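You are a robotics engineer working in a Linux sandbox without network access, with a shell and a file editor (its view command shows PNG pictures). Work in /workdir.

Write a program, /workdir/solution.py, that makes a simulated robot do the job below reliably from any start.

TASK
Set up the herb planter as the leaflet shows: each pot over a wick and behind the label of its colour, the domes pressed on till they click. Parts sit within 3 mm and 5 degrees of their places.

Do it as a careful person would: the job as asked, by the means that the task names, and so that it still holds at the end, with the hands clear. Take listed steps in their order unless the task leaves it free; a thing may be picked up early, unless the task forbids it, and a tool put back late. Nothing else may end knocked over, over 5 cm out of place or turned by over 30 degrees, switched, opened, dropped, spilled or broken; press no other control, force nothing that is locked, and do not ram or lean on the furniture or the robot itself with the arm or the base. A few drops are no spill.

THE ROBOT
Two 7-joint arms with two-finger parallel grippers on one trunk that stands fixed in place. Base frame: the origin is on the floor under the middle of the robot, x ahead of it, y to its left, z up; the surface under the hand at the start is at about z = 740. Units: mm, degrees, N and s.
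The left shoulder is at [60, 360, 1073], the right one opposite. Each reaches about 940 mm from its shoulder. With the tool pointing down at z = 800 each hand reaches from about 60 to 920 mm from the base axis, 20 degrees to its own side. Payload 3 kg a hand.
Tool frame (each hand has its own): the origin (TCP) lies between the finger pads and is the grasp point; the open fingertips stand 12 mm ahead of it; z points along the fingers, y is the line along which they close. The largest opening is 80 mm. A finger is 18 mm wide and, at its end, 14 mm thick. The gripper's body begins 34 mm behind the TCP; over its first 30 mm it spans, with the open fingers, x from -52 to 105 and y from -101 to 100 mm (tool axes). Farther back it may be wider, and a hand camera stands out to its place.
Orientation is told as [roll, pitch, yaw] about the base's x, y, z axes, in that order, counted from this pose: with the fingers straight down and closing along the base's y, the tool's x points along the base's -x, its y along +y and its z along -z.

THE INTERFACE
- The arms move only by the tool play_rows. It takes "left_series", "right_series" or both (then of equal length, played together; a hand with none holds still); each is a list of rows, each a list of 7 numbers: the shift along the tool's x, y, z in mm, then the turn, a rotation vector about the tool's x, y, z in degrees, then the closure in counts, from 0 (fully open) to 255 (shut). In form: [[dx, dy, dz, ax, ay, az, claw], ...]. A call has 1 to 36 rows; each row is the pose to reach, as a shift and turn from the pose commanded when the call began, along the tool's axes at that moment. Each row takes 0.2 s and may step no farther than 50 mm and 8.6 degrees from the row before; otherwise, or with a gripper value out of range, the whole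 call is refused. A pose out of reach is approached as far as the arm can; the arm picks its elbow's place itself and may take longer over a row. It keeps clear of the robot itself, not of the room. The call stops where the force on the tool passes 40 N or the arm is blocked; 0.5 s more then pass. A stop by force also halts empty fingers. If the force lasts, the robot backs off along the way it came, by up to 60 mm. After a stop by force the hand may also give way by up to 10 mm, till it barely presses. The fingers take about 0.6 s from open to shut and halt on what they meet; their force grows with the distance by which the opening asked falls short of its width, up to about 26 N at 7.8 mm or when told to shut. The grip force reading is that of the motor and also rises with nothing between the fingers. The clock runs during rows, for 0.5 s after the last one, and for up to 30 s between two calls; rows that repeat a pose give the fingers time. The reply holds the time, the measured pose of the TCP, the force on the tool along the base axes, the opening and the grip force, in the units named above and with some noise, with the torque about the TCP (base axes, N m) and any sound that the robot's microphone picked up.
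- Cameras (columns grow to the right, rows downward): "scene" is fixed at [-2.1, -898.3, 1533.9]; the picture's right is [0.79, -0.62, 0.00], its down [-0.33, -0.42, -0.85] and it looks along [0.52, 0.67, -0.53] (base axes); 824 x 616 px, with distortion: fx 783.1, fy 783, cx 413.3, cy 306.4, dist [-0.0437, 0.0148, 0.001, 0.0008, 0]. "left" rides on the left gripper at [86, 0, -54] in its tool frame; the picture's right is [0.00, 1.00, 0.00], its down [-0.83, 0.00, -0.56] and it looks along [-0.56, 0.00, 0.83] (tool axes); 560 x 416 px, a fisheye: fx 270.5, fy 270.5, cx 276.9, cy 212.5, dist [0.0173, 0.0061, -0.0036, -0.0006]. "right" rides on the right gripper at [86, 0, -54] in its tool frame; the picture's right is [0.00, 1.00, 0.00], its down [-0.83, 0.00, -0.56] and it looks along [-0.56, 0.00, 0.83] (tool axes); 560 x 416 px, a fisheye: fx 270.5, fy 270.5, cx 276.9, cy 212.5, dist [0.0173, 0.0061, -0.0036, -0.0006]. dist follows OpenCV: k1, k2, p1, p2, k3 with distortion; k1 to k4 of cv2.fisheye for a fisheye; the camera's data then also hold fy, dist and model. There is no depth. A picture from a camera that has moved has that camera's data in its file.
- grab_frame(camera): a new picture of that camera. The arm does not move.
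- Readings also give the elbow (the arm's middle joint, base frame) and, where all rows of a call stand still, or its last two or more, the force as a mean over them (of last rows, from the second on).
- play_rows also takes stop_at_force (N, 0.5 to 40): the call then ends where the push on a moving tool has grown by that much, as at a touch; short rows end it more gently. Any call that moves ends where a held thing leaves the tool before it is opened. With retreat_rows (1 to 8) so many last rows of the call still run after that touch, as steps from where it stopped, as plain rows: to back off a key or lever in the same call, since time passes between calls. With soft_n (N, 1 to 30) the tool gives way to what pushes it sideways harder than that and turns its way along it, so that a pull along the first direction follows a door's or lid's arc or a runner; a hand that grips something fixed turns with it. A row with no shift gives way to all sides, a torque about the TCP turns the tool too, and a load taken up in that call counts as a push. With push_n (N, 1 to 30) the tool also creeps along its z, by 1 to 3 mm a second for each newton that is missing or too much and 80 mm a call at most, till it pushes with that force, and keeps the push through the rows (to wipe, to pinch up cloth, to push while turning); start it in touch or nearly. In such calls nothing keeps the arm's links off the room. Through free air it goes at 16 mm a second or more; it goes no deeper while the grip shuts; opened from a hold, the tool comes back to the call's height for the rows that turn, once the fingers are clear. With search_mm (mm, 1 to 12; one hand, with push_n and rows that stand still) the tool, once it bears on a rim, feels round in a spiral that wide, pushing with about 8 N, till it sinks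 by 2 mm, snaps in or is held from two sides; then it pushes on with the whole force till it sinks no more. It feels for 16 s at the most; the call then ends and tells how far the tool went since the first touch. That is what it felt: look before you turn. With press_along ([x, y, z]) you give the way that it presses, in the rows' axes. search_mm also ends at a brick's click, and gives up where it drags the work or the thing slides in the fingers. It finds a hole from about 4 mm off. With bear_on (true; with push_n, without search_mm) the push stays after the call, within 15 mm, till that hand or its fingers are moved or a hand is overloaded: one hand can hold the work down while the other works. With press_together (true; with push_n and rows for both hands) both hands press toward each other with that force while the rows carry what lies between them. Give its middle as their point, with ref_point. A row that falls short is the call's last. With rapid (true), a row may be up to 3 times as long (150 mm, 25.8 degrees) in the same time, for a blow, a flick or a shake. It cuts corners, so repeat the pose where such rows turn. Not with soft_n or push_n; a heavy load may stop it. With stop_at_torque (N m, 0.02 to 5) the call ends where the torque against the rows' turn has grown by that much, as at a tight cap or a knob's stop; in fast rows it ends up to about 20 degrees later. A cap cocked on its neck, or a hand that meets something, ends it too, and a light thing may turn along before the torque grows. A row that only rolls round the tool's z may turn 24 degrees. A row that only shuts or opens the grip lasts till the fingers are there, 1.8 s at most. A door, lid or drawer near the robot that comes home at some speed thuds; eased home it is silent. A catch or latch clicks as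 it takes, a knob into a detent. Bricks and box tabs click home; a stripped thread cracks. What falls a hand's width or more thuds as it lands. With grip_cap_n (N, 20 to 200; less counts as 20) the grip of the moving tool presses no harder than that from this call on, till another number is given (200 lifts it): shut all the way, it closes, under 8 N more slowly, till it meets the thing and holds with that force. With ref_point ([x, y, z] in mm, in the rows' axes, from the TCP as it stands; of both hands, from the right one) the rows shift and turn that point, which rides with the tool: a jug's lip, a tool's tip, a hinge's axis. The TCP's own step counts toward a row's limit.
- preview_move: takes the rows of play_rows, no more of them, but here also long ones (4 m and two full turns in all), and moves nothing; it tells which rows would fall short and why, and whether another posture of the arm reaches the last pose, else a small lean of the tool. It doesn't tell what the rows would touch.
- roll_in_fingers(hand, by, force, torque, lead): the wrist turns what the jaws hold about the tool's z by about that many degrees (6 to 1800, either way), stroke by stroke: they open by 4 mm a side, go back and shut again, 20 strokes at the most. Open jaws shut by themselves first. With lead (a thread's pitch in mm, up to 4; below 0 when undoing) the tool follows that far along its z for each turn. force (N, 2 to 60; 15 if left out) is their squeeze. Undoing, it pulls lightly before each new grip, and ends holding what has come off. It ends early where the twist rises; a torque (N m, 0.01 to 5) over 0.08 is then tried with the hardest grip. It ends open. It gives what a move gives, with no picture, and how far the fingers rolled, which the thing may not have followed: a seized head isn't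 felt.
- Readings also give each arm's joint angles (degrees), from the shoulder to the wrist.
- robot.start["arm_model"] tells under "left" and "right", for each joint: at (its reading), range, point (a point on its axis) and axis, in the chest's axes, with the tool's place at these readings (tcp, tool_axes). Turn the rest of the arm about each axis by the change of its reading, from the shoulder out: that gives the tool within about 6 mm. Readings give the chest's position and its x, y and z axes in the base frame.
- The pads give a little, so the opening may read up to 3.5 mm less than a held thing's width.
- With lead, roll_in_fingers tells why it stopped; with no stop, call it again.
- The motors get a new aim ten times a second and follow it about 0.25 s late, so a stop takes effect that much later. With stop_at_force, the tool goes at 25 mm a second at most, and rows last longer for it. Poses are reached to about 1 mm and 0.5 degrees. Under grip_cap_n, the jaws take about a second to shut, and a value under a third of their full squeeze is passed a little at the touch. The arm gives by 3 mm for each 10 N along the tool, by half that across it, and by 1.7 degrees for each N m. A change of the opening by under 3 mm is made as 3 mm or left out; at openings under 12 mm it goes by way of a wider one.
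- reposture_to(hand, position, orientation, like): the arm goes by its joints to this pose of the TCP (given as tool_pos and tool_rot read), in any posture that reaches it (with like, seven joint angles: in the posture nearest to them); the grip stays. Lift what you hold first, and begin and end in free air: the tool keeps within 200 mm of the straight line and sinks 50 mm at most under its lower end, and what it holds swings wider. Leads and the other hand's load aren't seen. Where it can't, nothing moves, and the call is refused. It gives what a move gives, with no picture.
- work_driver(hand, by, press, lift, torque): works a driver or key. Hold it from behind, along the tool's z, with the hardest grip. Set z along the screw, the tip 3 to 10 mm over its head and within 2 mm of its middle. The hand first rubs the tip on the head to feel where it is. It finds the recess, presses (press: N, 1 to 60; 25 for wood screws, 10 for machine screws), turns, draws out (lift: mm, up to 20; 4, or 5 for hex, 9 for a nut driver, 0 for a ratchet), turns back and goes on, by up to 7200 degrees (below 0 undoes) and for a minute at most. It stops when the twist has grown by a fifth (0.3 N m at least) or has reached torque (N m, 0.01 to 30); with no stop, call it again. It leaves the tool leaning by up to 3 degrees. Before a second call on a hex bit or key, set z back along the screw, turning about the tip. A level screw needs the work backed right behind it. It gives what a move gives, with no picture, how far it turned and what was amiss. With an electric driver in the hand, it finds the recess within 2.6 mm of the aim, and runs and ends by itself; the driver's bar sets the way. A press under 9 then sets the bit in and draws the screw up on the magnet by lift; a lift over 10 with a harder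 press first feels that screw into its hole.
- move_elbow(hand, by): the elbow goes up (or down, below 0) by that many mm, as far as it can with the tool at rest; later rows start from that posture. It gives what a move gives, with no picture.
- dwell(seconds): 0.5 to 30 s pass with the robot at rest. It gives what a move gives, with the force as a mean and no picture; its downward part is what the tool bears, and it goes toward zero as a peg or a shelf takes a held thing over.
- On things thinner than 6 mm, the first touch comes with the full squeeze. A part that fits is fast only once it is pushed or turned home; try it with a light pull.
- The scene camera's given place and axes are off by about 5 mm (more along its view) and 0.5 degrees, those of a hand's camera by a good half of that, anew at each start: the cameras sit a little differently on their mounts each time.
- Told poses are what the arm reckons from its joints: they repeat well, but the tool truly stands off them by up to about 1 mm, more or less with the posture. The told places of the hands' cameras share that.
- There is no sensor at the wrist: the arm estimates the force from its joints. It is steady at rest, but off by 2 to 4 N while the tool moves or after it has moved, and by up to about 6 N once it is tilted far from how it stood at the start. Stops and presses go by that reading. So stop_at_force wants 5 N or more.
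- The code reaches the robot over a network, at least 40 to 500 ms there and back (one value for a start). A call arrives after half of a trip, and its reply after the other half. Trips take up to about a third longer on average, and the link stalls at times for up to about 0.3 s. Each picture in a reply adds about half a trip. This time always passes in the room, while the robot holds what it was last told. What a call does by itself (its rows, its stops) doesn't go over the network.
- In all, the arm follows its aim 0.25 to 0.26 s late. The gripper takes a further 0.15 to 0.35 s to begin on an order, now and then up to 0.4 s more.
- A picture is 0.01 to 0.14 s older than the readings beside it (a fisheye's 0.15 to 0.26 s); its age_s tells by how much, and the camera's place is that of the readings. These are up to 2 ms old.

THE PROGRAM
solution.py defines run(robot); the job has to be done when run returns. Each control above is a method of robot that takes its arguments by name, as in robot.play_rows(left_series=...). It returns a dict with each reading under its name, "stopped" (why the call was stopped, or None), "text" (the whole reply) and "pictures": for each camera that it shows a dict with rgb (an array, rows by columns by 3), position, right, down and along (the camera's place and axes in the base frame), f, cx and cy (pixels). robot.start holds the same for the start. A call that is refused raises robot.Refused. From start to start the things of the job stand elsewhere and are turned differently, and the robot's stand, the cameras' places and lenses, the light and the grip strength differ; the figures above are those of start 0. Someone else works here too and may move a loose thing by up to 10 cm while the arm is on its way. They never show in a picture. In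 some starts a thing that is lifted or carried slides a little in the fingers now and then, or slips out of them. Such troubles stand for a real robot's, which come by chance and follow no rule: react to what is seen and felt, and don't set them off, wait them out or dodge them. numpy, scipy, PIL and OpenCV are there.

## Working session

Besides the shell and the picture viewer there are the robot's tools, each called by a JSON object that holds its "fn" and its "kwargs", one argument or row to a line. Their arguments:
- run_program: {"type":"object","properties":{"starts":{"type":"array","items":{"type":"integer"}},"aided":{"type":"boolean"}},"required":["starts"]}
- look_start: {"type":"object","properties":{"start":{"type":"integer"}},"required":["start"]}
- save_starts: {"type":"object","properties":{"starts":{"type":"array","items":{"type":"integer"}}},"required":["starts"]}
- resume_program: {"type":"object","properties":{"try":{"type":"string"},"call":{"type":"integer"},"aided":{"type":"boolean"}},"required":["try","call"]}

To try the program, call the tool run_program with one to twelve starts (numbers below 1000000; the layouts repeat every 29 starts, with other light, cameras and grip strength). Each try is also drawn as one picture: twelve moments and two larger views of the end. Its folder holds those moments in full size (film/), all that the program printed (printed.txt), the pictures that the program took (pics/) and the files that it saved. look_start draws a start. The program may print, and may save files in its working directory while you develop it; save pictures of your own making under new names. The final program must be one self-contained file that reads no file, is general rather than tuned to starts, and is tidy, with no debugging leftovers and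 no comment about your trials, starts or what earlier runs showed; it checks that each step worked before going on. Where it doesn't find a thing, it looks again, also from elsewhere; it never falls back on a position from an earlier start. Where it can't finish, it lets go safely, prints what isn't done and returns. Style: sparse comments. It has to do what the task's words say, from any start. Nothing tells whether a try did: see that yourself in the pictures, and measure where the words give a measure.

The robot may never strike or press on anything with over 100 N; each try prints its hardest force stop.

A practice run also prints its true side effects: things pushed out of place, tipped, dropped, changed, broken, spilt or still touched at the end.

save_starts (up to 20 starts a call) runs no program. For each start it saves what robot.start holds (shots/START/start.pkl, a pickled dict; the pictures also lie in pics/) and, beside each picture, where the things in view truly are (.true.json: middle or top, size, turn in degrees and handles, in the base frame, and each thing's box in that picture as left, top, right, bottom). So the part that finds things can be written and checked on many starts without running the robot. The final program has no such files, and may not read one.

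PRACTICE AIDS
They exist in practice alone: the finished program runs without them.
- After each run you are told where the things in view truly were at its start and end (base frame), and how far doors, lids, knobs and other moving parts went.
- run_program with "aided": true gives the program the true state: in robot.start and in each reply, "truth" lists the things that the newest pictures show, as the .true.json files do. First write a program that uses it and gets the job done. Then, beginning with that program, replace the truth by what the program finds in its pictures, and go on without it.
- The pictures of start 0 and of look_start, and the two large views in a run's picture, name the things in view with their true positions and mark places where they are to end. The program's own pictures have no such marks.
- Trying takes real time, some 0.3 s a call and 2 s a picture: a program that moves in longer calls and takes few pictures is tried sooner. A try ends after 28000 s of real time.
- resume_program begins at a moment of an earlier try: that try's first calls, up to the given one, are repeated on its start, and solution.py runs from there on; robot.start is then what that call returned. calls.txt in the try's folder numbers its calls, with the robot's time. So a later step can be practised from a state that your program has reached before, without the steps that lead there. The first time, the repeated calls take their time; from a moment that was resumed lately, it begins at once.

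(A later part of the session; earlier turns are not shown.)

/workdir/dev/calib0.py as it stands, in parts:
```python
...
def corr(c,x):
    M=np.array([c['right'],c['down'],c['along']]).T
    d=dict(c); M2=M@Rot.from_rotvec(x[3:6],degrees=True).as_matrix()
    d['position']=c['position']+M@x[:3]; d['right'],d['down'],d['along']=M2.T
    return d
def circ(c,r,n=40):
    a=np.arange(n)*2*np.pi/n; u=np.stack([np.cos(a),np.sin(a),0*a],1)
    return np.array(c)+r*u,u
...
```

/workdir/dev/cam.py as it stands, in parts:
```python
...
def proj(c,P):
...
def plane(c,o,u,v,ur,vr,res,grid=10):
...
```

View /workdir/pics/a.png

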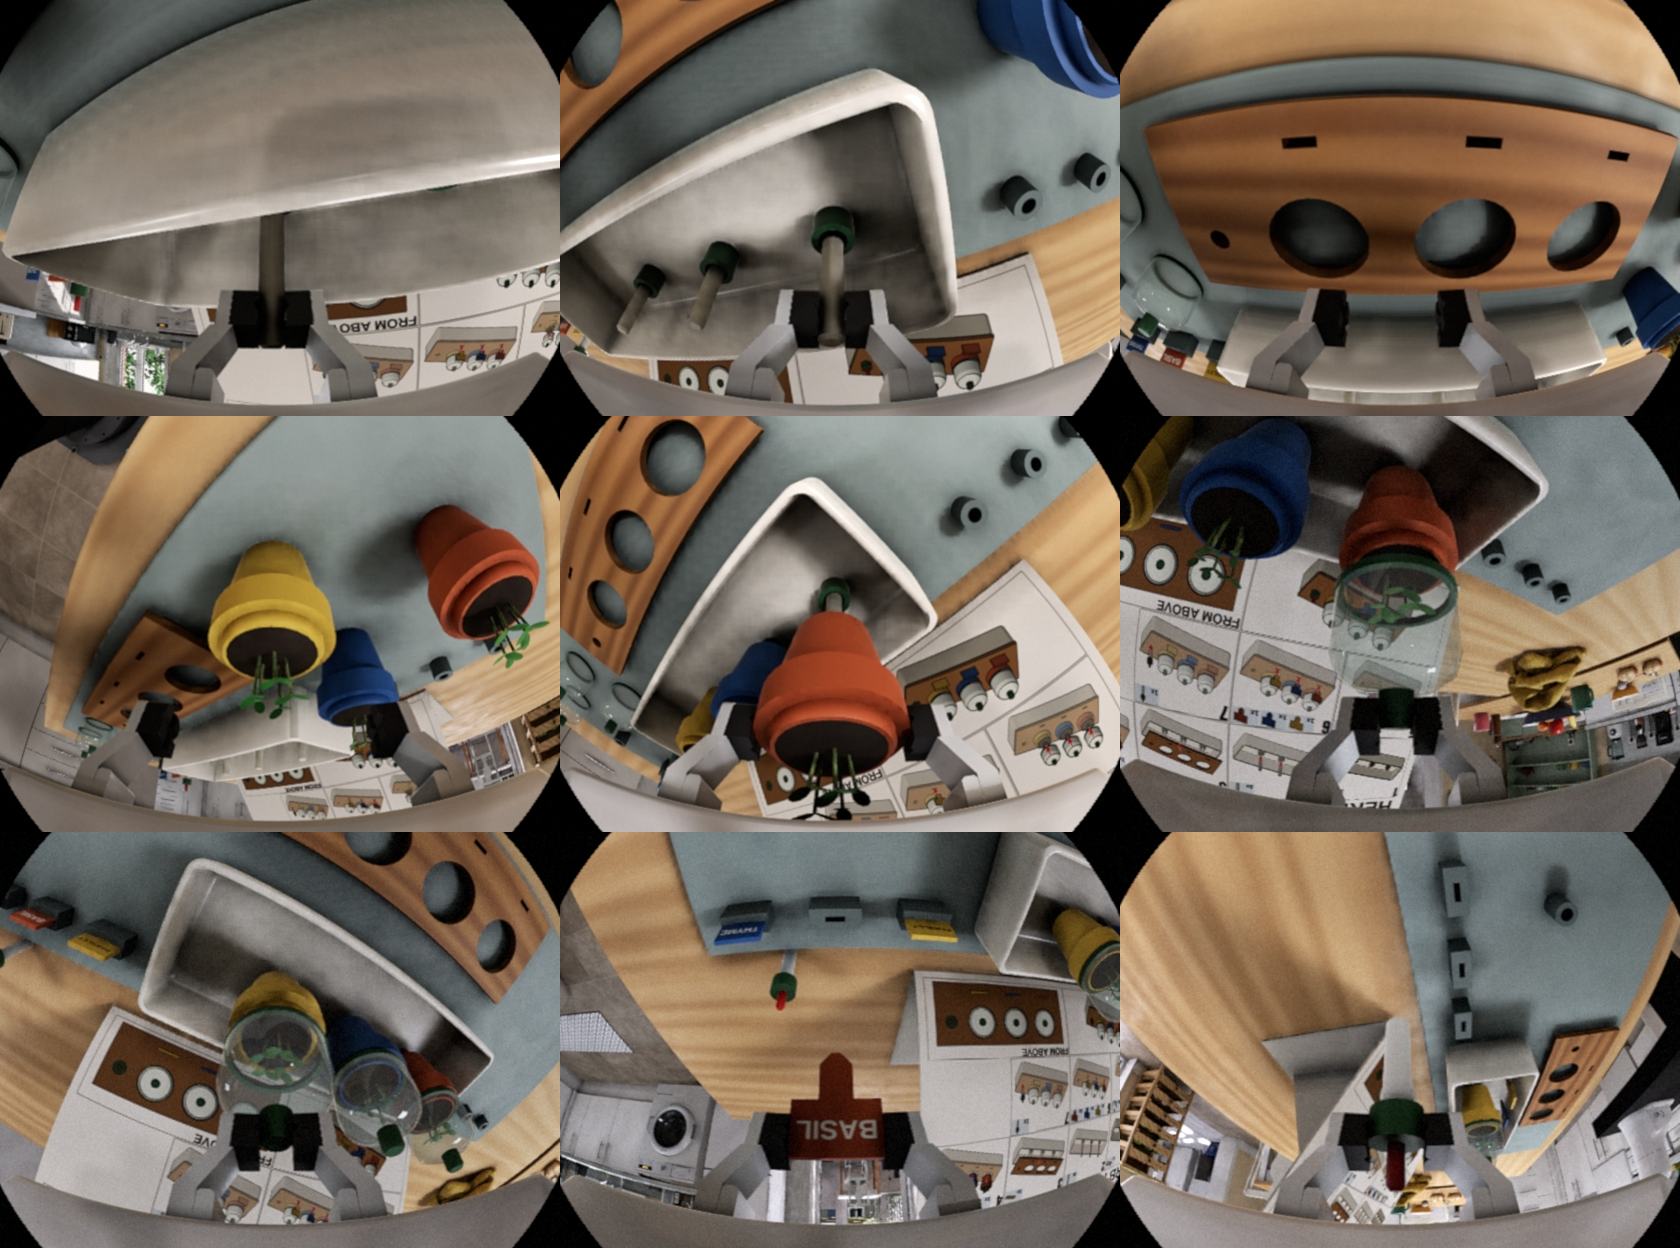

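```bash
cd /workdir; grep -E 'right_joint|right_elbow|left_elbow|left_tool_pos' runs/004_start5/printed.txt; cat > dev/lib0.py <<'EOF'
import numpy as np, pickle, time
from scipy.spatial.transform import Rotation as Rot
R0=np.diag([-1.,1,-1]); Z=np.array([0,0,1.])
def ori(yaw=0,lean=0):
    return Rot.from_euler('yz',[-lean,yaw],degrees=True).as_matrix()@R0
class X:
    def __init__(s,robot):
        s.robot=robot; s.r=robot.start; s.c={'left':0,'right':0}; s.log=[]; s.truth=robot.start['truth']
    def pose(s,h):
        r=s.r
        return np.array(r[h+'_tool_pos']),Rot.from_euler('xyz',r[h+'_tool_rot'],degrees=True).as_matrix()@R0
    def move(s,h,p=None,R=None,w=None,step=40,rep=1,say=None,**kw):
        p0,Ra=s.pose(h); p=p0 if p is None else np.array(p,float); R=Ra if R is None else R
        if w is not None: s.c[h]=int(round((80-w)/80*255))
        d=Ra.T@(p-p0); rv=Rot.from_matrix(Ra.T@R).as_rotvec(degrees=True)
        n=int(max(np.linalg.norm(d)/step,np.linalg.norm(rv)/8))+1
        rows=[[*map(float,d*k/n),*map(float,rv*k/n),s.c[h]] for k in range(1,n+1)]
        rows+=[rows[-1]]*rep
        r=s.robot.play_rows(**{h+'_series':rows},**kw); s.r=r
        q,Q=s.pose(h)
        if say or r['stopped'] or r.get('heard'): print(say,r['t'],'pos',q,'err',(q-p).round(1),Rot.from_matrix(Q@R.T).as_rotvec(degrees=True).round(1),'F',r[h+'_ft_force'],'w',r[h+'_opening'],(r['stopped'] or '')[:70],r.get('heard',''))
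        return r
    def shot(s,h,tag):
        r=s.robot.grab_frame(camera=h); s.log.append((tag,h,r)); s.truth=r['truth']; return r
    def tr(s,name):
        print('   ',[(t['centre'],t['yaw'],t['tilt'],t['foot_top_z']) for t in s.truth if name in t['name']])
    def get(s,name): return [t for t in s.truth if name in t['name']]
    def end(s):
        pickle.dump(s.log,open('log.pkl','wb'))
EOF
cat dev/lib0.py > solution.py; cat >> solution.py <<'EOF'
def run(robot):
    x=X(robot); h='left'
    x.move('right',[350,-450,1050],ori())
    T=np.array(x.get('trough')[0]['centre']); T[2]=0
    for z,web in ((768,-17.5),(765,-17.5),(768,-17.5)):
        x.shot(h,'a')
        d=x.get('deck')[0]; a=d['yaw']+90
        if abs(a)>90: continue
        p=np.array([*d['centre'][:2],z])+Rot.from_euler('z',a,degrees=True).apply([15,web,0])
        x.move(h,p+Z*40,ori(a),36)
        x.move(h,p,ori(a),step=5,stop_at_force=8)
        x.move(h,w=0,rep=3,say='grip')
        for k in range(3):
            r=x.move(h,p+Z*(3,10,30)[k],step=3,rep=2,say='lift'); x.shot(h,'lift'); x.tr('deck'); print(r['left_ft_torque'])
            if r['stopped']: break
        else:
            x.shot('scene','lifted')
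            x.move(h,p,step=4,stop_at_force=8)
        x.move(h,w=36,rep=3)
        x.move(h,p+Z*100)
    if abs(T[0]-640)<1 and abs(T[1]-5)<1:
        p=np.array([600,100,900.])
        x.move(h,p,ori(),say='go',rep=3)
        for k in range(3): x.move(h,p,ori(),say='fix',rep=3)
        for k in range(6):
            r=robot.play_rows(left_series=[[0,0.3,0,0,0,0,100]]*3); x.r=r; print(r['left_tool_pos'],r['left_tool_rot'])
        for k in range(6):
            r=robot.play_rows(left_series=[[0,0,3,0,0,0,100]]*3); x.r=r; print(r['left_tool_pos'],r['left_tool_rot'])
        for k in range(3):
            r=robot.play_rows(left_series=[[0,0,0,0,0,0,100]]*5); x.r=r; print(r['left_tool_pos'],r['left_tool_rot'])
        for k in range(4):
            r=robot.play_rows(left_series=[[0,0,30*(-1)**k*j/6,0,0,0,100] for j in range(1,7)]); x.r=r; print(r['left_tool_pos'],r['left_tool_rot'])
    x.end()
EOF
```

```text
left_tool_pos: [350.0, 449.8, 1051.1]
left_elbow: [-124.9, 475.1, 1315.9]
right_joint angles: [163.4, -75.1, -105.7, 94.2, -101.1, 53.5, 54.9]
right_elbow: [380.8, -372.8, 1133.0]
left_tool_pos: [349.9, 449.8, 1051.2]
left_elbow: [-124.9, 475.1, 1315.9]
right_joint angles: [156.7, -71.0, -104.5, 96.7, -83.2, 62.3, 42.7]
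right_elbow: [371.9, -407.1, 1156.2]
left_tool_pos: [349.8, 449.9, 1051.2]
left_elbow: [-125.0, 475.1, 1316.0]
right_joint angles: [153.2, -69.3, -104.0, 93.9, -69.7, 75.1, 31.9]
right_elbow: [365.8, -425.1, 1166.0]
```

{"fn": "run_program", "kwargs": {
  "starts": [5,3],
  "aided": true
}}

```text
start 5: the program ran to its end; ended at 92 s after 66 calls; force stops 0; side effects: none; picture: runs/005_start5/film.png
truly, at the start (base frame, mm): wick stick middle [675.0, 210.0, 778.0], turned -90.0 degrees; wick stick middle [675.0, 272.0, 778.0], turned -90.0 degrees; wick stick middle [675.0, 334.0, 778.0], turned -90.0 degrees; oak deck middle [490.0, 5.0, 758.0], turned -90.0 degrees; orange herb pot middle [530.0, 325.0, 794.0], turned -90.0 degrees; blue herb pot middle [580.0, 225.0, 794.0], turned -90.0 degrees; yellow herb pot middle [480.0, 230.0, 794.0], turned -90.0 degrees; basil label middle [675.0, -267.0, 777.0], turned -90.0 degrees; thyme label middle [675.0, -339.0, 777.0], turned -90.0 degrees; parsley label middle [675.0, -195.0, 777.0], turned -90.0 degrees; level float middle [726.0, -311.0, 781.0], turned -178.0 degrees; clear dome middle [480.0, -215.0, 780.0], turned -90.0 degrees; clear dome middle [564.0, -198.0, 780.0], turned 171.0 degrees; clear dome middle [480.0, -315.0, 780.0], turned -90.0 degrees; herb planter board middle [570.0, 5.0, 758.0], turned -90.0 degrees; planter trough middle [640.0, 5.0, 781.0], turned -90.0 degrees
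truly, at the end (base frame, mm): wick stick middle [675.0, 210.0, 778.0], turned -90.0 degrees; wick stick middle [675.0, 272.0, 778.0], turned -90.0 degrees; wick stick middle [675.0, 334.0, 778.0], turned -90.0 degrees; oak deck middle [489.0, 5.0, 758.0], turned -90.0 degrees; orange herb pot middle [530.0, 325.0, 794.0], turned -90.0 degrees; blue herb pot middle [580.0, 225.0, 794.0], turned -90.0 degrees; yellow herb pot middle [480.0, 230.0, 794.0], turned -90.0 degrees; basil label middle [675.0, -267.0, 777.0], turned -90.0 degrees; thyme label middle [675.0, -339.0, 777.0], turned -90.0 degrees; parsley label middle [675.0, -195.0, 777.0], turned -90.0 degrees; level float middle [726.0, -311.0, 781.0], turned -178.0 degrees; clear dome middle [480.0, -215.0, 780.0], turned -90.0 degrees; clear dome middle [564.0, -198.0, 780.0], turned 171.0 degrees; clear dome middle [480.0, -315.0, 780.0], turned -90.0 degrees; planter trough middle [640.0, 5.0, 781.0], turned -90.0 degrees; herb planter board middle [570.0, 5.0, 758.0], turned -90.0 degrees
768.0], -90.0, 0, [761.0, 776.0])]
[0.02, 0.07, -0.22]
lift 15.3 pos [505.2 -12.5 798.1] err [0.2 0.  0.1] [0. 0. 0.] F [1.5, 0.9, -1.6] w 21.6  
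    [([490.0, 5.0, 788.0], -90.0, 0, [780.0, 795.0])]
[-0.09, 0.28, -0.14]
grip 27.4 pos [504.9 -12.3 766. ] err [0.  0.  0.1] [0. 0. 0.] F [1.2, 1.5, 1.4] w 21.8  
lift 28.7 pos [505.  -12.1 767.3] err [ 0.   0.4 -0.7] [0. 0. 0.] F [1.3, 1.0, 0.1] w 21.8  
    [([490.0, 5.0, 760.0], -90.0, 0, [752.0, 768.0])]
[-0.11, 0.03, 0.02]
lift 30.6 pos [505.3 -12.2 775.2] err [0.3 0.3 0.2] [0. 0. 0.] F [0.0, 0.3, 1.0] w 21.8  
    [([490.0, 5.0, 768.0], -90.0, 0, [760.0, 776.0])]
[0.01, -0.15, -0.04]
lift 33.3 pos [504.9 -13.5 795. ] err [-0.1 -1.   0. ] [0. 0. 0.] F [0.1, 1.5, -0.1] w 21.8  
    [([489.0, 4.0, 788.0], -90.0, 0, [780.0, 795.0])]
[-0.12, 0.0, 0.19]
grip 45.5 pos [505.  -12.5 768.1] err [0.1 0.  0.1] [ 0.  -0.1  0. ] F [0.6, 0.8, 1.5] w 21.6  
lift 47.0 pos [503.4 -12.5 770.1] err [-0.6  0.  -0.9] [0. 0. 0.] F [1.5, 0.5, -0.3] w 21.6  
    [([488.0, 5.0, 761.0], -90.0, 0, [753.0, 768.0])]
[-0.09, 0.06, 0.02]
lift 48.8 pos [504.1 -13.  778.5] err [ 0.1 -0.5  0.5] [0. 0. 0.] F [1.2, 0.2, -1.0] w 21.6  
    [([489.0, 5.0, 769.0], -90.0, 0, [761.0, 777.0])]
[-0.06, 0.15, -0.03]
lift 51.5 pos [503.8 -12.1 798.3] err [-0.2  0.4  0.3] [0. 0. 0.] F [0.8, 1.2, -0.8] w 21.6  
    [([489.0, 6.0, 789.0], -90.0, 0, [781.0, 796.0])]
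[-0.24, -0.04, -0.1]
go 59.7 pos [600.6 100.5 899.9] err [ 0.6  0.5 -0.1] [0. 0. 0.] F [1.3, 0.4, 1.2] w 35.6  
fix 61.2 pos [600.   99.5 899.9] err [ 0.  -0.5 -0.1] [0. 0. 0.] F [0.3, 0.5, 0.9] w 35.6  
fix 62.6 pos [599.6 100.7 899.8] err [-0.4  0.7 -0.2] [0. 0. 0.] F [0.3, 1.2, 1.4] w 35.6  
fix 64.1 pos [599.8  99.5 899.9] err [-0.2 -0.5 -0.1] [0. 0. 0.] F [0.9, 1.1, 1.4] w 35.6  
[599.8, 99.5, 900.0] [0.0, 0.0, 0.0]
[600.3, 100.3, 900.0] [0.0, 0.0, 0.0]
[600.3, 100.3, 900.1] [0.0, 0.0, 0.0]
[600.3, 100.3, 900.0] [0.0, 0.0, 0.0]
[600.1, 101.6, 899.9] [0.0, 0.0, 0.0]
[600.1, 101.6, 899.8] [0.0, 0.0, 0.0]
[600.0, 101.5, 896.9] [0.0, 0.0, 0.0]
[600.1, 101.7, 894.4] [0.0, 0.0, 0.0]
[600.1, 101.5, 891.2] [0.0, 0.0, 0.0]
[600.1, 101.1, 887.9] [0.0, 0.0, 0.0]
[600.0, 101.3, 885.0] [0.0, 0.0, 0.0]
[600.1, 101.2, 882.3] [0.0, 0.0, 0.0]
[600.1, 101.2, 882.3] [0.0, 0.0, 0.0]
[600.1, 101.2, 882.3] [0.0, 0.0, 0.0]
[600.1, 101.2, 882.3] [0.0, 0.0, 0.0]
[600.0, 101.0, 851.4] [0.0, 0.0, 0.0]
[600.1, 101.1, 881.5] [0.0, 0.0, 0.0]
[600.3, 101.5, 851.5] [0.0, 0.0, 0.0]
[600.0, 101.2, 881.9] [0.0, 0.0, 0.0]

start 3: the program ran to its end; ended at 72 s after 43 calls; force stops 0; side effects: none; picture: runs/005_start3/film.png
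truly, at the start (base frame, mm): wick stick middle [725.0, 210.0, 778.0], turned -90.0 degrees; wick stick middle [725.0, 272.0, 778.0], turned -90.0 degrees; wick stick middle [725.0, 334.0, 778.0], turned -90.0 degrees; oak deck middle [540.0, 5.0, 758.0], turned -90.0 degrees; orange herb pot middle [580.0, 325.0, 794.0], turned -90.0 degrees; blue herb pot middle [630.0, 225.0, 794.0], turned -90.0 degrees; yellow herb pot middle [530.0, 230.0, 794.0], turned -90.0 degrees; basil label middle [725.0, -267.0, 777.0], turned -90.0 degrees; thyme label middle [725.0, -339.0, 777.0], turned -90.0 degrees; parsley label middle [725.0, -195.0, 777.0], turned -90.0 degrees; level float middle [617.0, -272.0, 792.0], turned -117.0 degrees; clear dome middle [530.0, -215.0, 780.0], turned -90.0 degrees; clear dome middle [630.0, -215.0, 780.0], turned -90.0 degrees; clear dome middle [546.0, -329.0, 780.0], turned -80.0 degrees; herb planter board middle [620.0, 5.0, 758.0], turned -90.0 degrees; planter trough middle [690.0, 5.0, 781.0], turned -90.0 degrees
truly, at the end (base frame, mm): wick stick middle [725.0, 272.0, 778.0], turned -90.0 degrees; oak deck middle [539.0, 5.0, 758.0], turned -90.0 degrees; orange herb pot middle [580.0, 325.0, 794.0], turned -90.0 degrees; blue herb pot middle [630.0, 225.0, 794.0], turned -90.0 degrees; yellow herb pot middle [530.0, 230.0, 794.0], turned -90.0 degrees; basil label middle [725.0, -267.0, 777.0], turned -90.0 degrees; thyme label middle [725.0, -339.0, 777.0], turned -90.0 degrees; parsley label middle [725.0, -195.0, 777.0], turned -90.0 degrees; level float middle [617.0, -272.0, 792.0], turned -117.0 degrees; clear dome middle [530.0, -215.0, 780.0], turned -90.0 degrees; clear dome middle [630.0, -215.0, 780.0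], turned -90.0 degrees; clear dome middle [546.0, -329.0, 780.0], turned -80.0 degrees; herb planter board middle [620.0, 5.0, 758.0], turned -90.0 degrees; planter trough middle [690.0, 5.0, 781.0], turned -90.0 degrees; herb planter leaflet middle [926.0, -9.0, 873.0], turned -92.0 degrees
grip 11.7 pos [555.  -12.1 767.6] err [0.  0.  0.1] [-0.1 -0.   0. ] F [-4.3, 1.2, -0.6] w 21.8  
lift 13.4 pos [555.6 -12.6 770.6] err [ 0.6 -0.1 -0.4] [0. 0. 0.] F [-2.9, 2.3, -2.7] w 21.8  
    [([541.0, 5.0, 761.0], -90.0, 0, [754.0, 769.0])]
[-0.33, -0.29, -0.08]
lift 15.9 pos [554.7 -13.  778.6] err [-0.3 -0.5  0.6] [0. 0. 0.] F [-1.7, 0.7, -3.0] w 21.8  
    [([540.0, 5.0, 769.0], -90.0, 0, [762.0, 777.0])]
[-0.2, -0.3, -0.17]
lift 19.3 pos [555.1 -12.2 797.7] err [ 0.1  0.3 -0.3] [0. 0. 0.] F [-2.5, 2.2, -2.8] w 21.8  
    [([540.0, 5.0, 789.0], -90.0, 0, [781.0, 796.0])]
[-0.24, -0.3, -0.3]
grip 34.1 pos [554.5 -12.9 765.3] err [ 0.2  0.3 -0.1] [0. 0. 0.] F [-2.1, 0.1, -0.4] w 21.8  
lift 35.6 pos [553.7 -12.6 768. ] err [-0.3 -0.1  0. ] [0. 0. 0.] F [-2.6, 0.8, -2.8] w 21.8  
    [([539.0, 5.0, 761.0], -90.0, 0, [753.0, 769.0])]
[-0.22, -0.3, -0.17]
lift 38.2 pos [553.4 -12.4 774.7] err [-0.6  0.1 -0.3] [0. 0. 0.] F [-1.7, 0.2, -2.2] w 21.8  
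    [([539.0, 5.0, 768.0], -90.0, 0, [760.0, 776.0])]
[-0.07, -0.22, -0.04]
lift 41.6 pos [554.2 -12.9 795.5] err [ 0.2 -0.4  0.5] [0. 0. 0.] F [-2.7, 1.0, -2.0] w 21.8  
    [([539.0, 5.0, 789.0], -90.0, 0, [781.0, 796.0])]
[-0.15, -0.17, -0.25]
grip 56.2 pos [554.  -12.7 768. ] err [0. 0. 0.] [0. 0. 0.] F [-1.1, 0.5, -0.7] w 21.8  
lift 57.9 pos [554.1 -12.2 770.6] err [ 0.1  0.3 -0.4] [-0.1 -0.1 -0. ] F [-2.6, 1.1, -3.0] w 21.8  
    [([539.0, 5.0, 761.0], -90.0, 0, [753.0, 769.0])]
[-0.12, -0.3, -0.07]
lift 60.5 pos [554.3 -12.6 778.6] err [ 0.3 -0.1  0.6] [0. 0. 0.] F [-2.7, 1.2, -4.2] w 21.8  
    [([540.0, 5.0, 769.0], -90.0, 0, [761.0, 776.0])]
[-0.2, -0.34, -0.21]
lift 63.8 pos [553.4 -12.4 797.4] err [-0.6  0.1 -0.6] [0. 0. 0.] F [-2.1, 0.1, -2.1] w 21.8  
    [([539.0, 5.0, 788.0], -90.0, 0, [780.0, 795.0])]
[0.0, -0.2, -0.14]
```

```bash
cd /workdir
python3 -c "
import sys; sys.path.insert(0,'dev')
from cam import *
import json
ims=[]
for s in (6,19,27,5,25,28):
    d=pickle.load(open(f'shots/{s}/start.pkl','rb'))
    th=json.load(open(f'shots/{s}/pics/000_right.true.json'))['things']
    T=[t for t in th if 'trough' in t['name']][0]['centre']
    im=plane(d['pictures']['right'],[T[0],T[1],745],[0,-1,0],[-1,0,0],(60,540),(-230,290),.9,grid=0)
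    cv2.putText(im,str(s),(5,25),0,0.8,(0,255,255),2); ims.append(im)
cv2.imwrite('pics/a.png',np.vstack([np.hstack(ims[:3]),np.hstack(ims[3:])]))
"
```

```text
(no output)
```

View /workdir/pics/a.png

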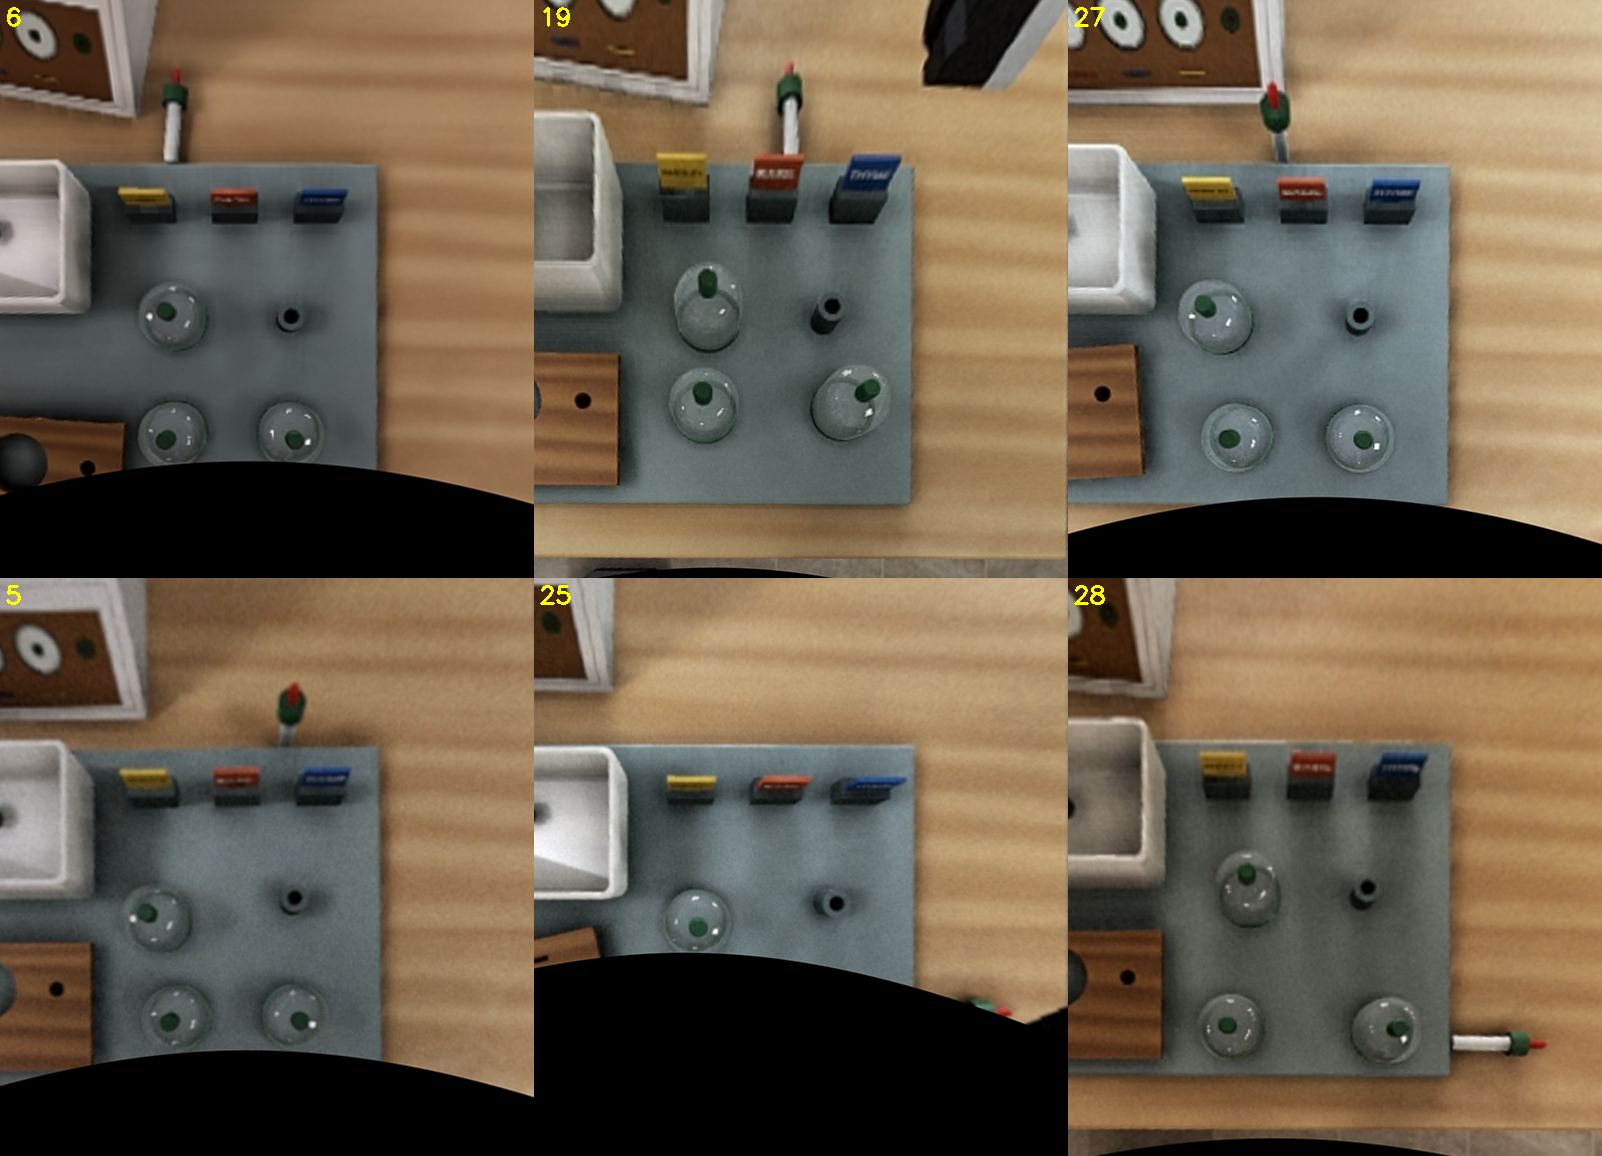

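```bash
cd /workdir; cat > dev/prof3.py <<'EOF'
import sys; sys.path.insert(0,'dev')
from calib0 import *
xl,xr=pickle.load(open('dev/x5.pkl','rb'))
log=pickle.load(open('runs/004_start5/log.pkl','rb'))
M={}
for t,h,r in log: M.setdefault(t,[]).append(r['pictures'][h])
def side(c,o,w,zr,res=.15):
    d=np.array(o,float)-c['position']; d[2]=0; d/=np.linalg.norm(d)
    im=plane(c,[o[0],o[1],0],[-d[1],d[0],0],[0,0,-1],(-w,w),(-zr[1],-zr[0]),res,grid=5)
    print(c['position'])
    return (255*(im/255.)**.6).astype(np.uint8)
a=side(corr(M['dome_in2'][0],xr),(655.5,100.5,0),40,(785,905))
b=side(corr(M['thyme_in'][0],xr),(655,25,0),40,(785,905))
c=plane(corr(M['basil_held'][0],xr),[674.5,-267,0],[0,1,0],[0,0,-1],(-40,40),(-980,-860),.15,grid=5)
cv2.imwrite('pics/a.png',np.hstack([a,b,c]))
EOF
python3 dev/prof3.py
```

```text
[566.41337952  50.04003128 897.8270093 ]
[502.58615815  27.16421207 857.43606454]
```

View /workdir/pics/a.png

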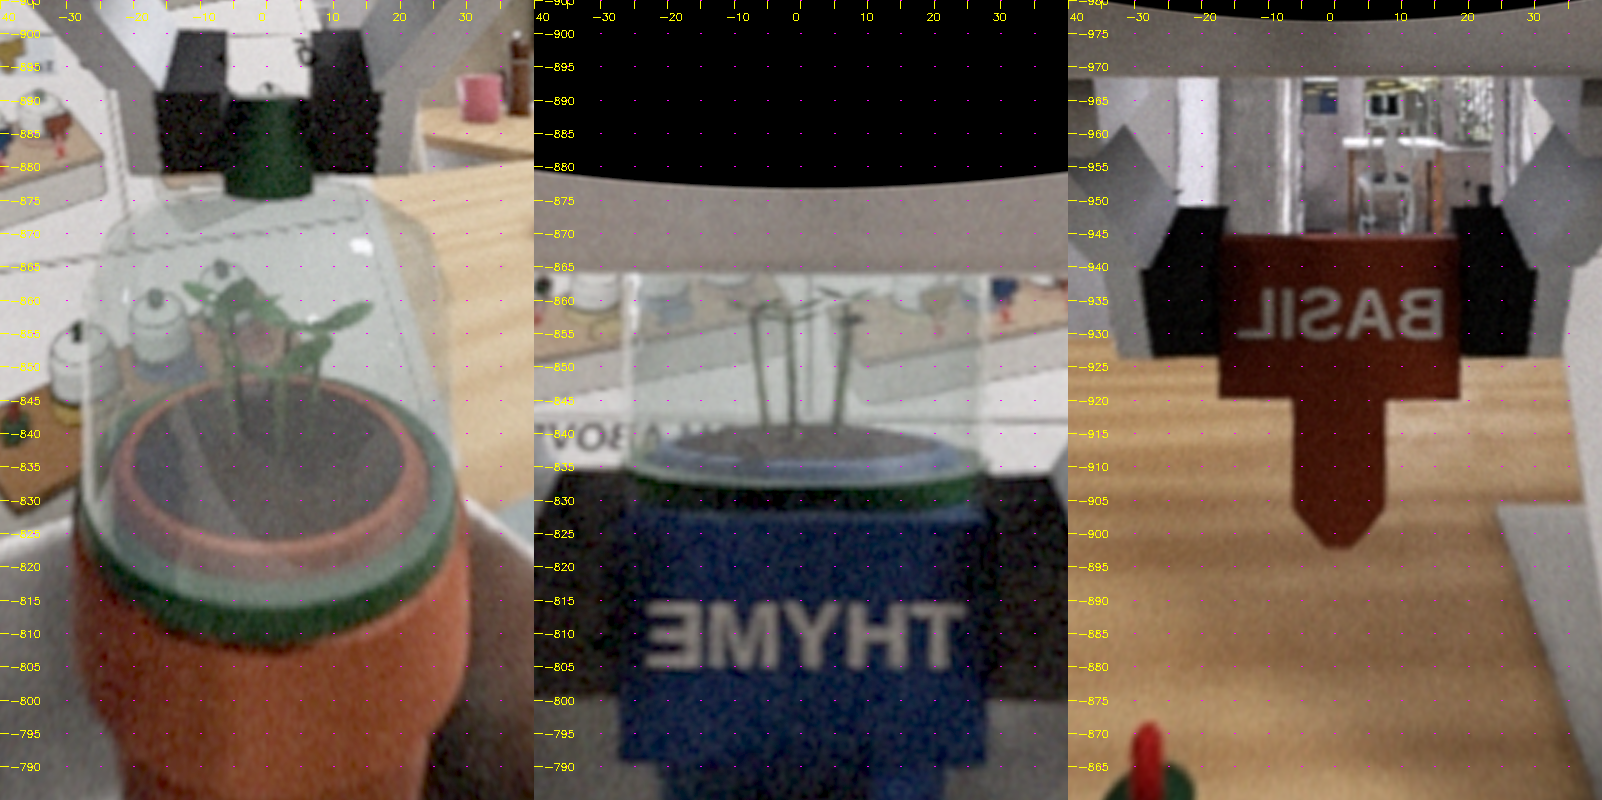

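```bash
cd /workdir; cat >> dev/prof3.py <<'EOF'
a=side(corr(M['parsley_in'][0],xr),(655,25,0),40,(785,905))
b=side(corr(M['thyme_in'][0],xr),(655.5,100.5,0),40,(785,905))
c=side(corr(M['dome_in'][1],xr),(655.5,25,0),40,(785,905))
cv2.imwrite('pics/a.png',np.hstack([a,b,c]))
EOF
python3 dev/prof3.py
```

```text
[566.41337952  50.04003128 897.8270093 ]
[502.58615815  27.16421207 857.43606454]
[502.69494021 -48.44655824 856.54258219]
[502.58615815  27.16421207 857.43606454]
[570.41700371 -21.60471495 928.26729468]
```

View /workdir/pics/a.png

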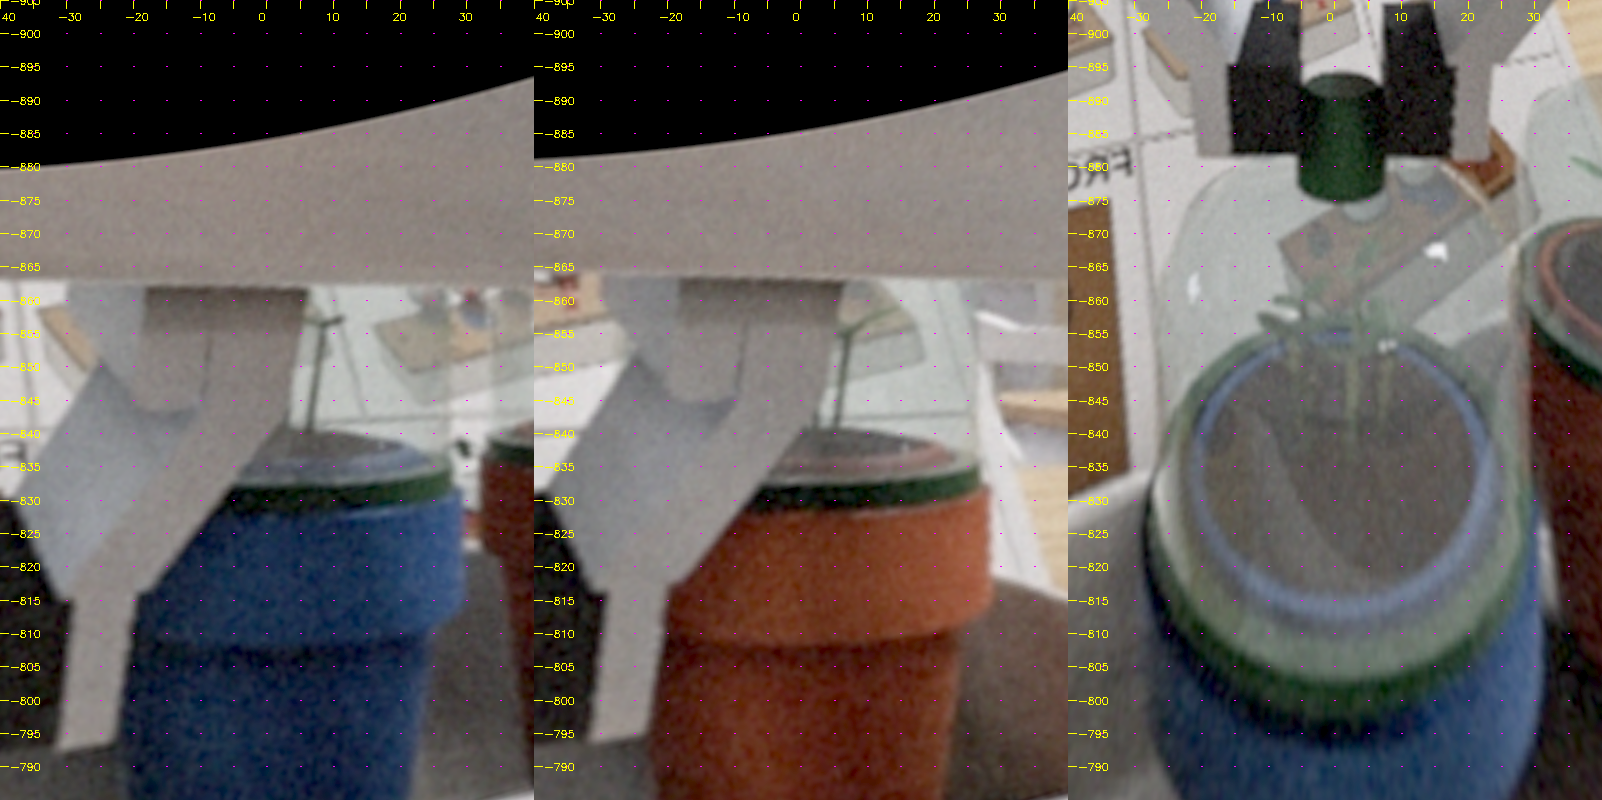

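```bash
cd /workdir; cat >> dev/prof3.py <<'EOF'
def side2(c,o,z0,rings):
    im=side(c,o,40,(z0-15,z0+105))
    d=np.array(o,float)-c['position']; d[2]=0; D=np.linalg.norm(d); d/=D; u=np.array([-d[1],d[0],0])
    for r,z in rings:
        P=circ([o[0],o[1],z0+z],r,48)[0]; v=P-c['position']; Q=c['position']+v*(D/(v@d))[:,None]
        for q in Q: cv2.circle(im,(int(((q-o)@u+40)/.15),int((z0+105-q[2])/.15)),1,(255,0,255),-1)
    return im
rings=[(20,0),(29,40),(29,58),(20,64),(23,64)]
a=side2(corr(M['yellow_held'][0],xl),(480,230.5,0),882,rings)
b=side2(corr(M['yellow_pre'][0],xl),(480,230,0),751,rings)
c=side2(corr(L['pots2'],xl),(480,230,0),751,rings)
cv2.imwrite('pics/a.png',np.hstack([a,b,c]))
EOF
python3 dev/prof3.py >/dev/null
```

```text
(no output)
```

View /workdir/pics/a.png

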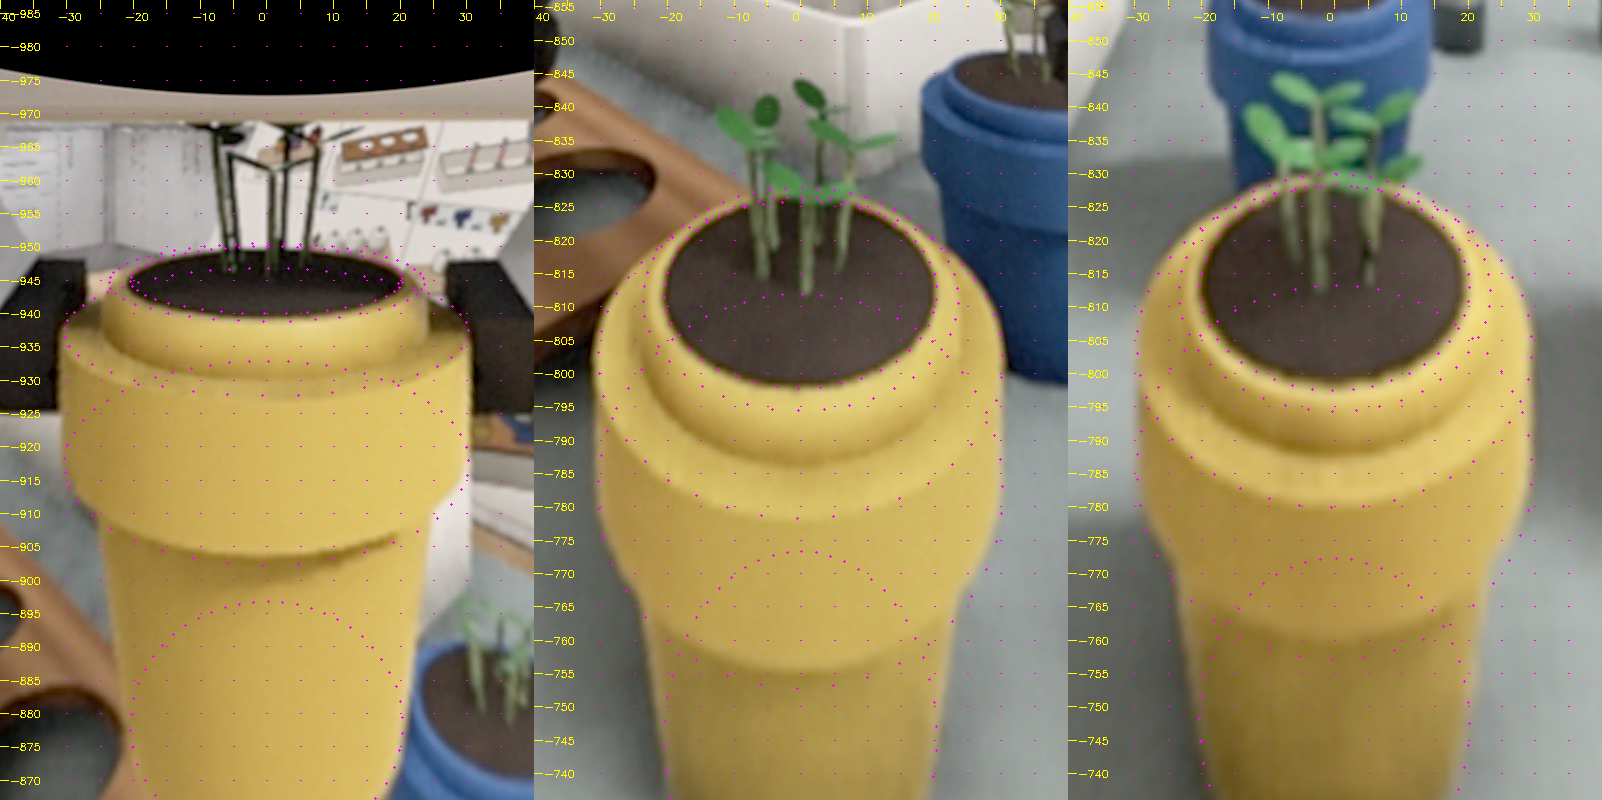

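```bash
cd /workdir
cat > dev/col.py <<'EOF'
import sys; sys.path.insert(0,'dev')
from cam import *
import json
S={}
def add(k,c,P):
    p=proj(c,P).astype(np.float32).reshape(1,-1,2)
    if p[...,0].min()<30 or p[...,0].max()>530 or p[...,1].min()<5 or p[...,1].max()>280: return
    v=cv2.remap(cv2.blur(c['rgb'],(3,3)),p[...,0],p[...,1],cv2.INTER_LINEAR)[0].astype(float)
    S.setdefault(k,[]).append(np.median(v,0))
a=np.arange(12)*np.pi/6; ring=np.stack([np.cos(a),np.sin(a),0*a],1)
for s in range(29):
    d=pickle.load(open(f'shots/{s}/start.pkl','rb'))
    for h in('left','right'):
        c=d['pictures'][h]
        for t in json.load(open(f'shots/{s}/pics/000_{h}.true.json'))['things']:
            n=t['name'];p=np.array(t['centre'])
            if 'pot' in n: add(n,c,p+[0,0,14]+25*ring); add('soil',c,p+[0,0,21]+15*ring)
            if 'dome' in n: add('knob',c,p+[0,0,24]+1*ring)
            if 'deck' in n:
                for y in(-120,0,120): add(n,c,p+[0,0,7]+[-22*np.sign(-t['yaw']),y,0]+3*ring)
            if 'trough' in n:
                for y in(-300,300):
                    add('board',c,p+[-15,y*1.2,-30]+10*ring); add('table',c,p+[0,y*1.6,-41]+20*ring)
                add('trough',c,p+[35,-20,-25]+5*ring)
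for k,v in S.items():
    v=np.array(v,np.float32); hsv=cv2.cvtColor(v[None]/255,cv2.COLOR_RGB2HSV)[0]
    print(k,len(v),*[f'{n}:'+str(np.percentile(hsv[:,i],[0,5,50,95,100]).round(2 if i else 0)) for i,n in enumerate('HSV')])
EOF
python3 dev/col.py; python3 -c "
import sys; sys.path.insert(0,'dev')
from cam import *
import json
ims=[]
for s in range(29):
    d=pickle.load(open(f'shots/{s}/start.pkl','rb'))
    th=sum([json.load(open(f'shots/{s}/pics/000_{h}.true.json'))['things'] for h in ('left','right','scene')],[])
    T=[t for t in th if 'trough' in t['name']][0]['centre']
    a=np.radians(28)
    im=plane(d['pictures']['scene'],[T[0]+130,T[1],740],[0,-1,0],[-np.sin(a),0,-np.cos(a)],(-260,280),(-310,20),2,grid=0)
    cv2.putText(im,str(s),(5,25),0,0.8,(0,255,255),2); ims.append(im)
ims.append(ims[0]*0)
cv2.imwrite('pics/a.png',np.vstack([np.hstack(ims[i*6:i*6+6]) for i in range(5)]))
"
```

```text
oak deck 151 H:[22. 23. 25. 29. 32.] S:[0.39 0.45 0.59 0.66 0.75] V:[0.18 0.32 0.5  0.73 0.81]
orange herb pot 26 H:[12. 14. 16. 22. 23.] S:[0.48 0.5  0.63 0.73 0.74] V:[0.32 0.35 0.52 0.71 0.71]
soil 89 H:[  4.  17.  41. 245. 351.] S:[0.07 0.09 0.4  0.65 0.73] V:[0.05 0.07 0.14 0.25 0.43]
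blue herb pot 35 H:[209. 209. 217. 222. 223.] S:[0.23 0.37 0.61 0.71 0.74] V:[0.21 0.22 0.38 0.53 0.55]
yellow herb pot 24 H:[32. 39. 44. 50. 52.] S:[0.49 0.54 0.64 0.71 0.74] V:[0.47 0.48 0.62 0.85 0.87]
board 64 H:[ 49.  64. 148. 195. 200.] S:[0.03 0.04 0.08 0.15 0.19] V:[0.29 0.34 0.51 0.73 0.84]
table 57 H:[28. 30. 34. 39. 44.] S:[0.24 0.3  0.41 0.49 0.52] V:[0.51 0.6  0.75 0.94 1.  ]
trough 56 H:[  0.  14.  35. 197. 340.] S:[0.01 0.01 0.1  0.21 0.26] V:[0.41 0.43 0.67 0.84 0.94]
knob 88 H:[ 74. 112. 129. 144. 157.] S:[0.11 0.16 0.43 0.54 0.77] V:[0.08 0.13 0.22 0.39 0.41]
```

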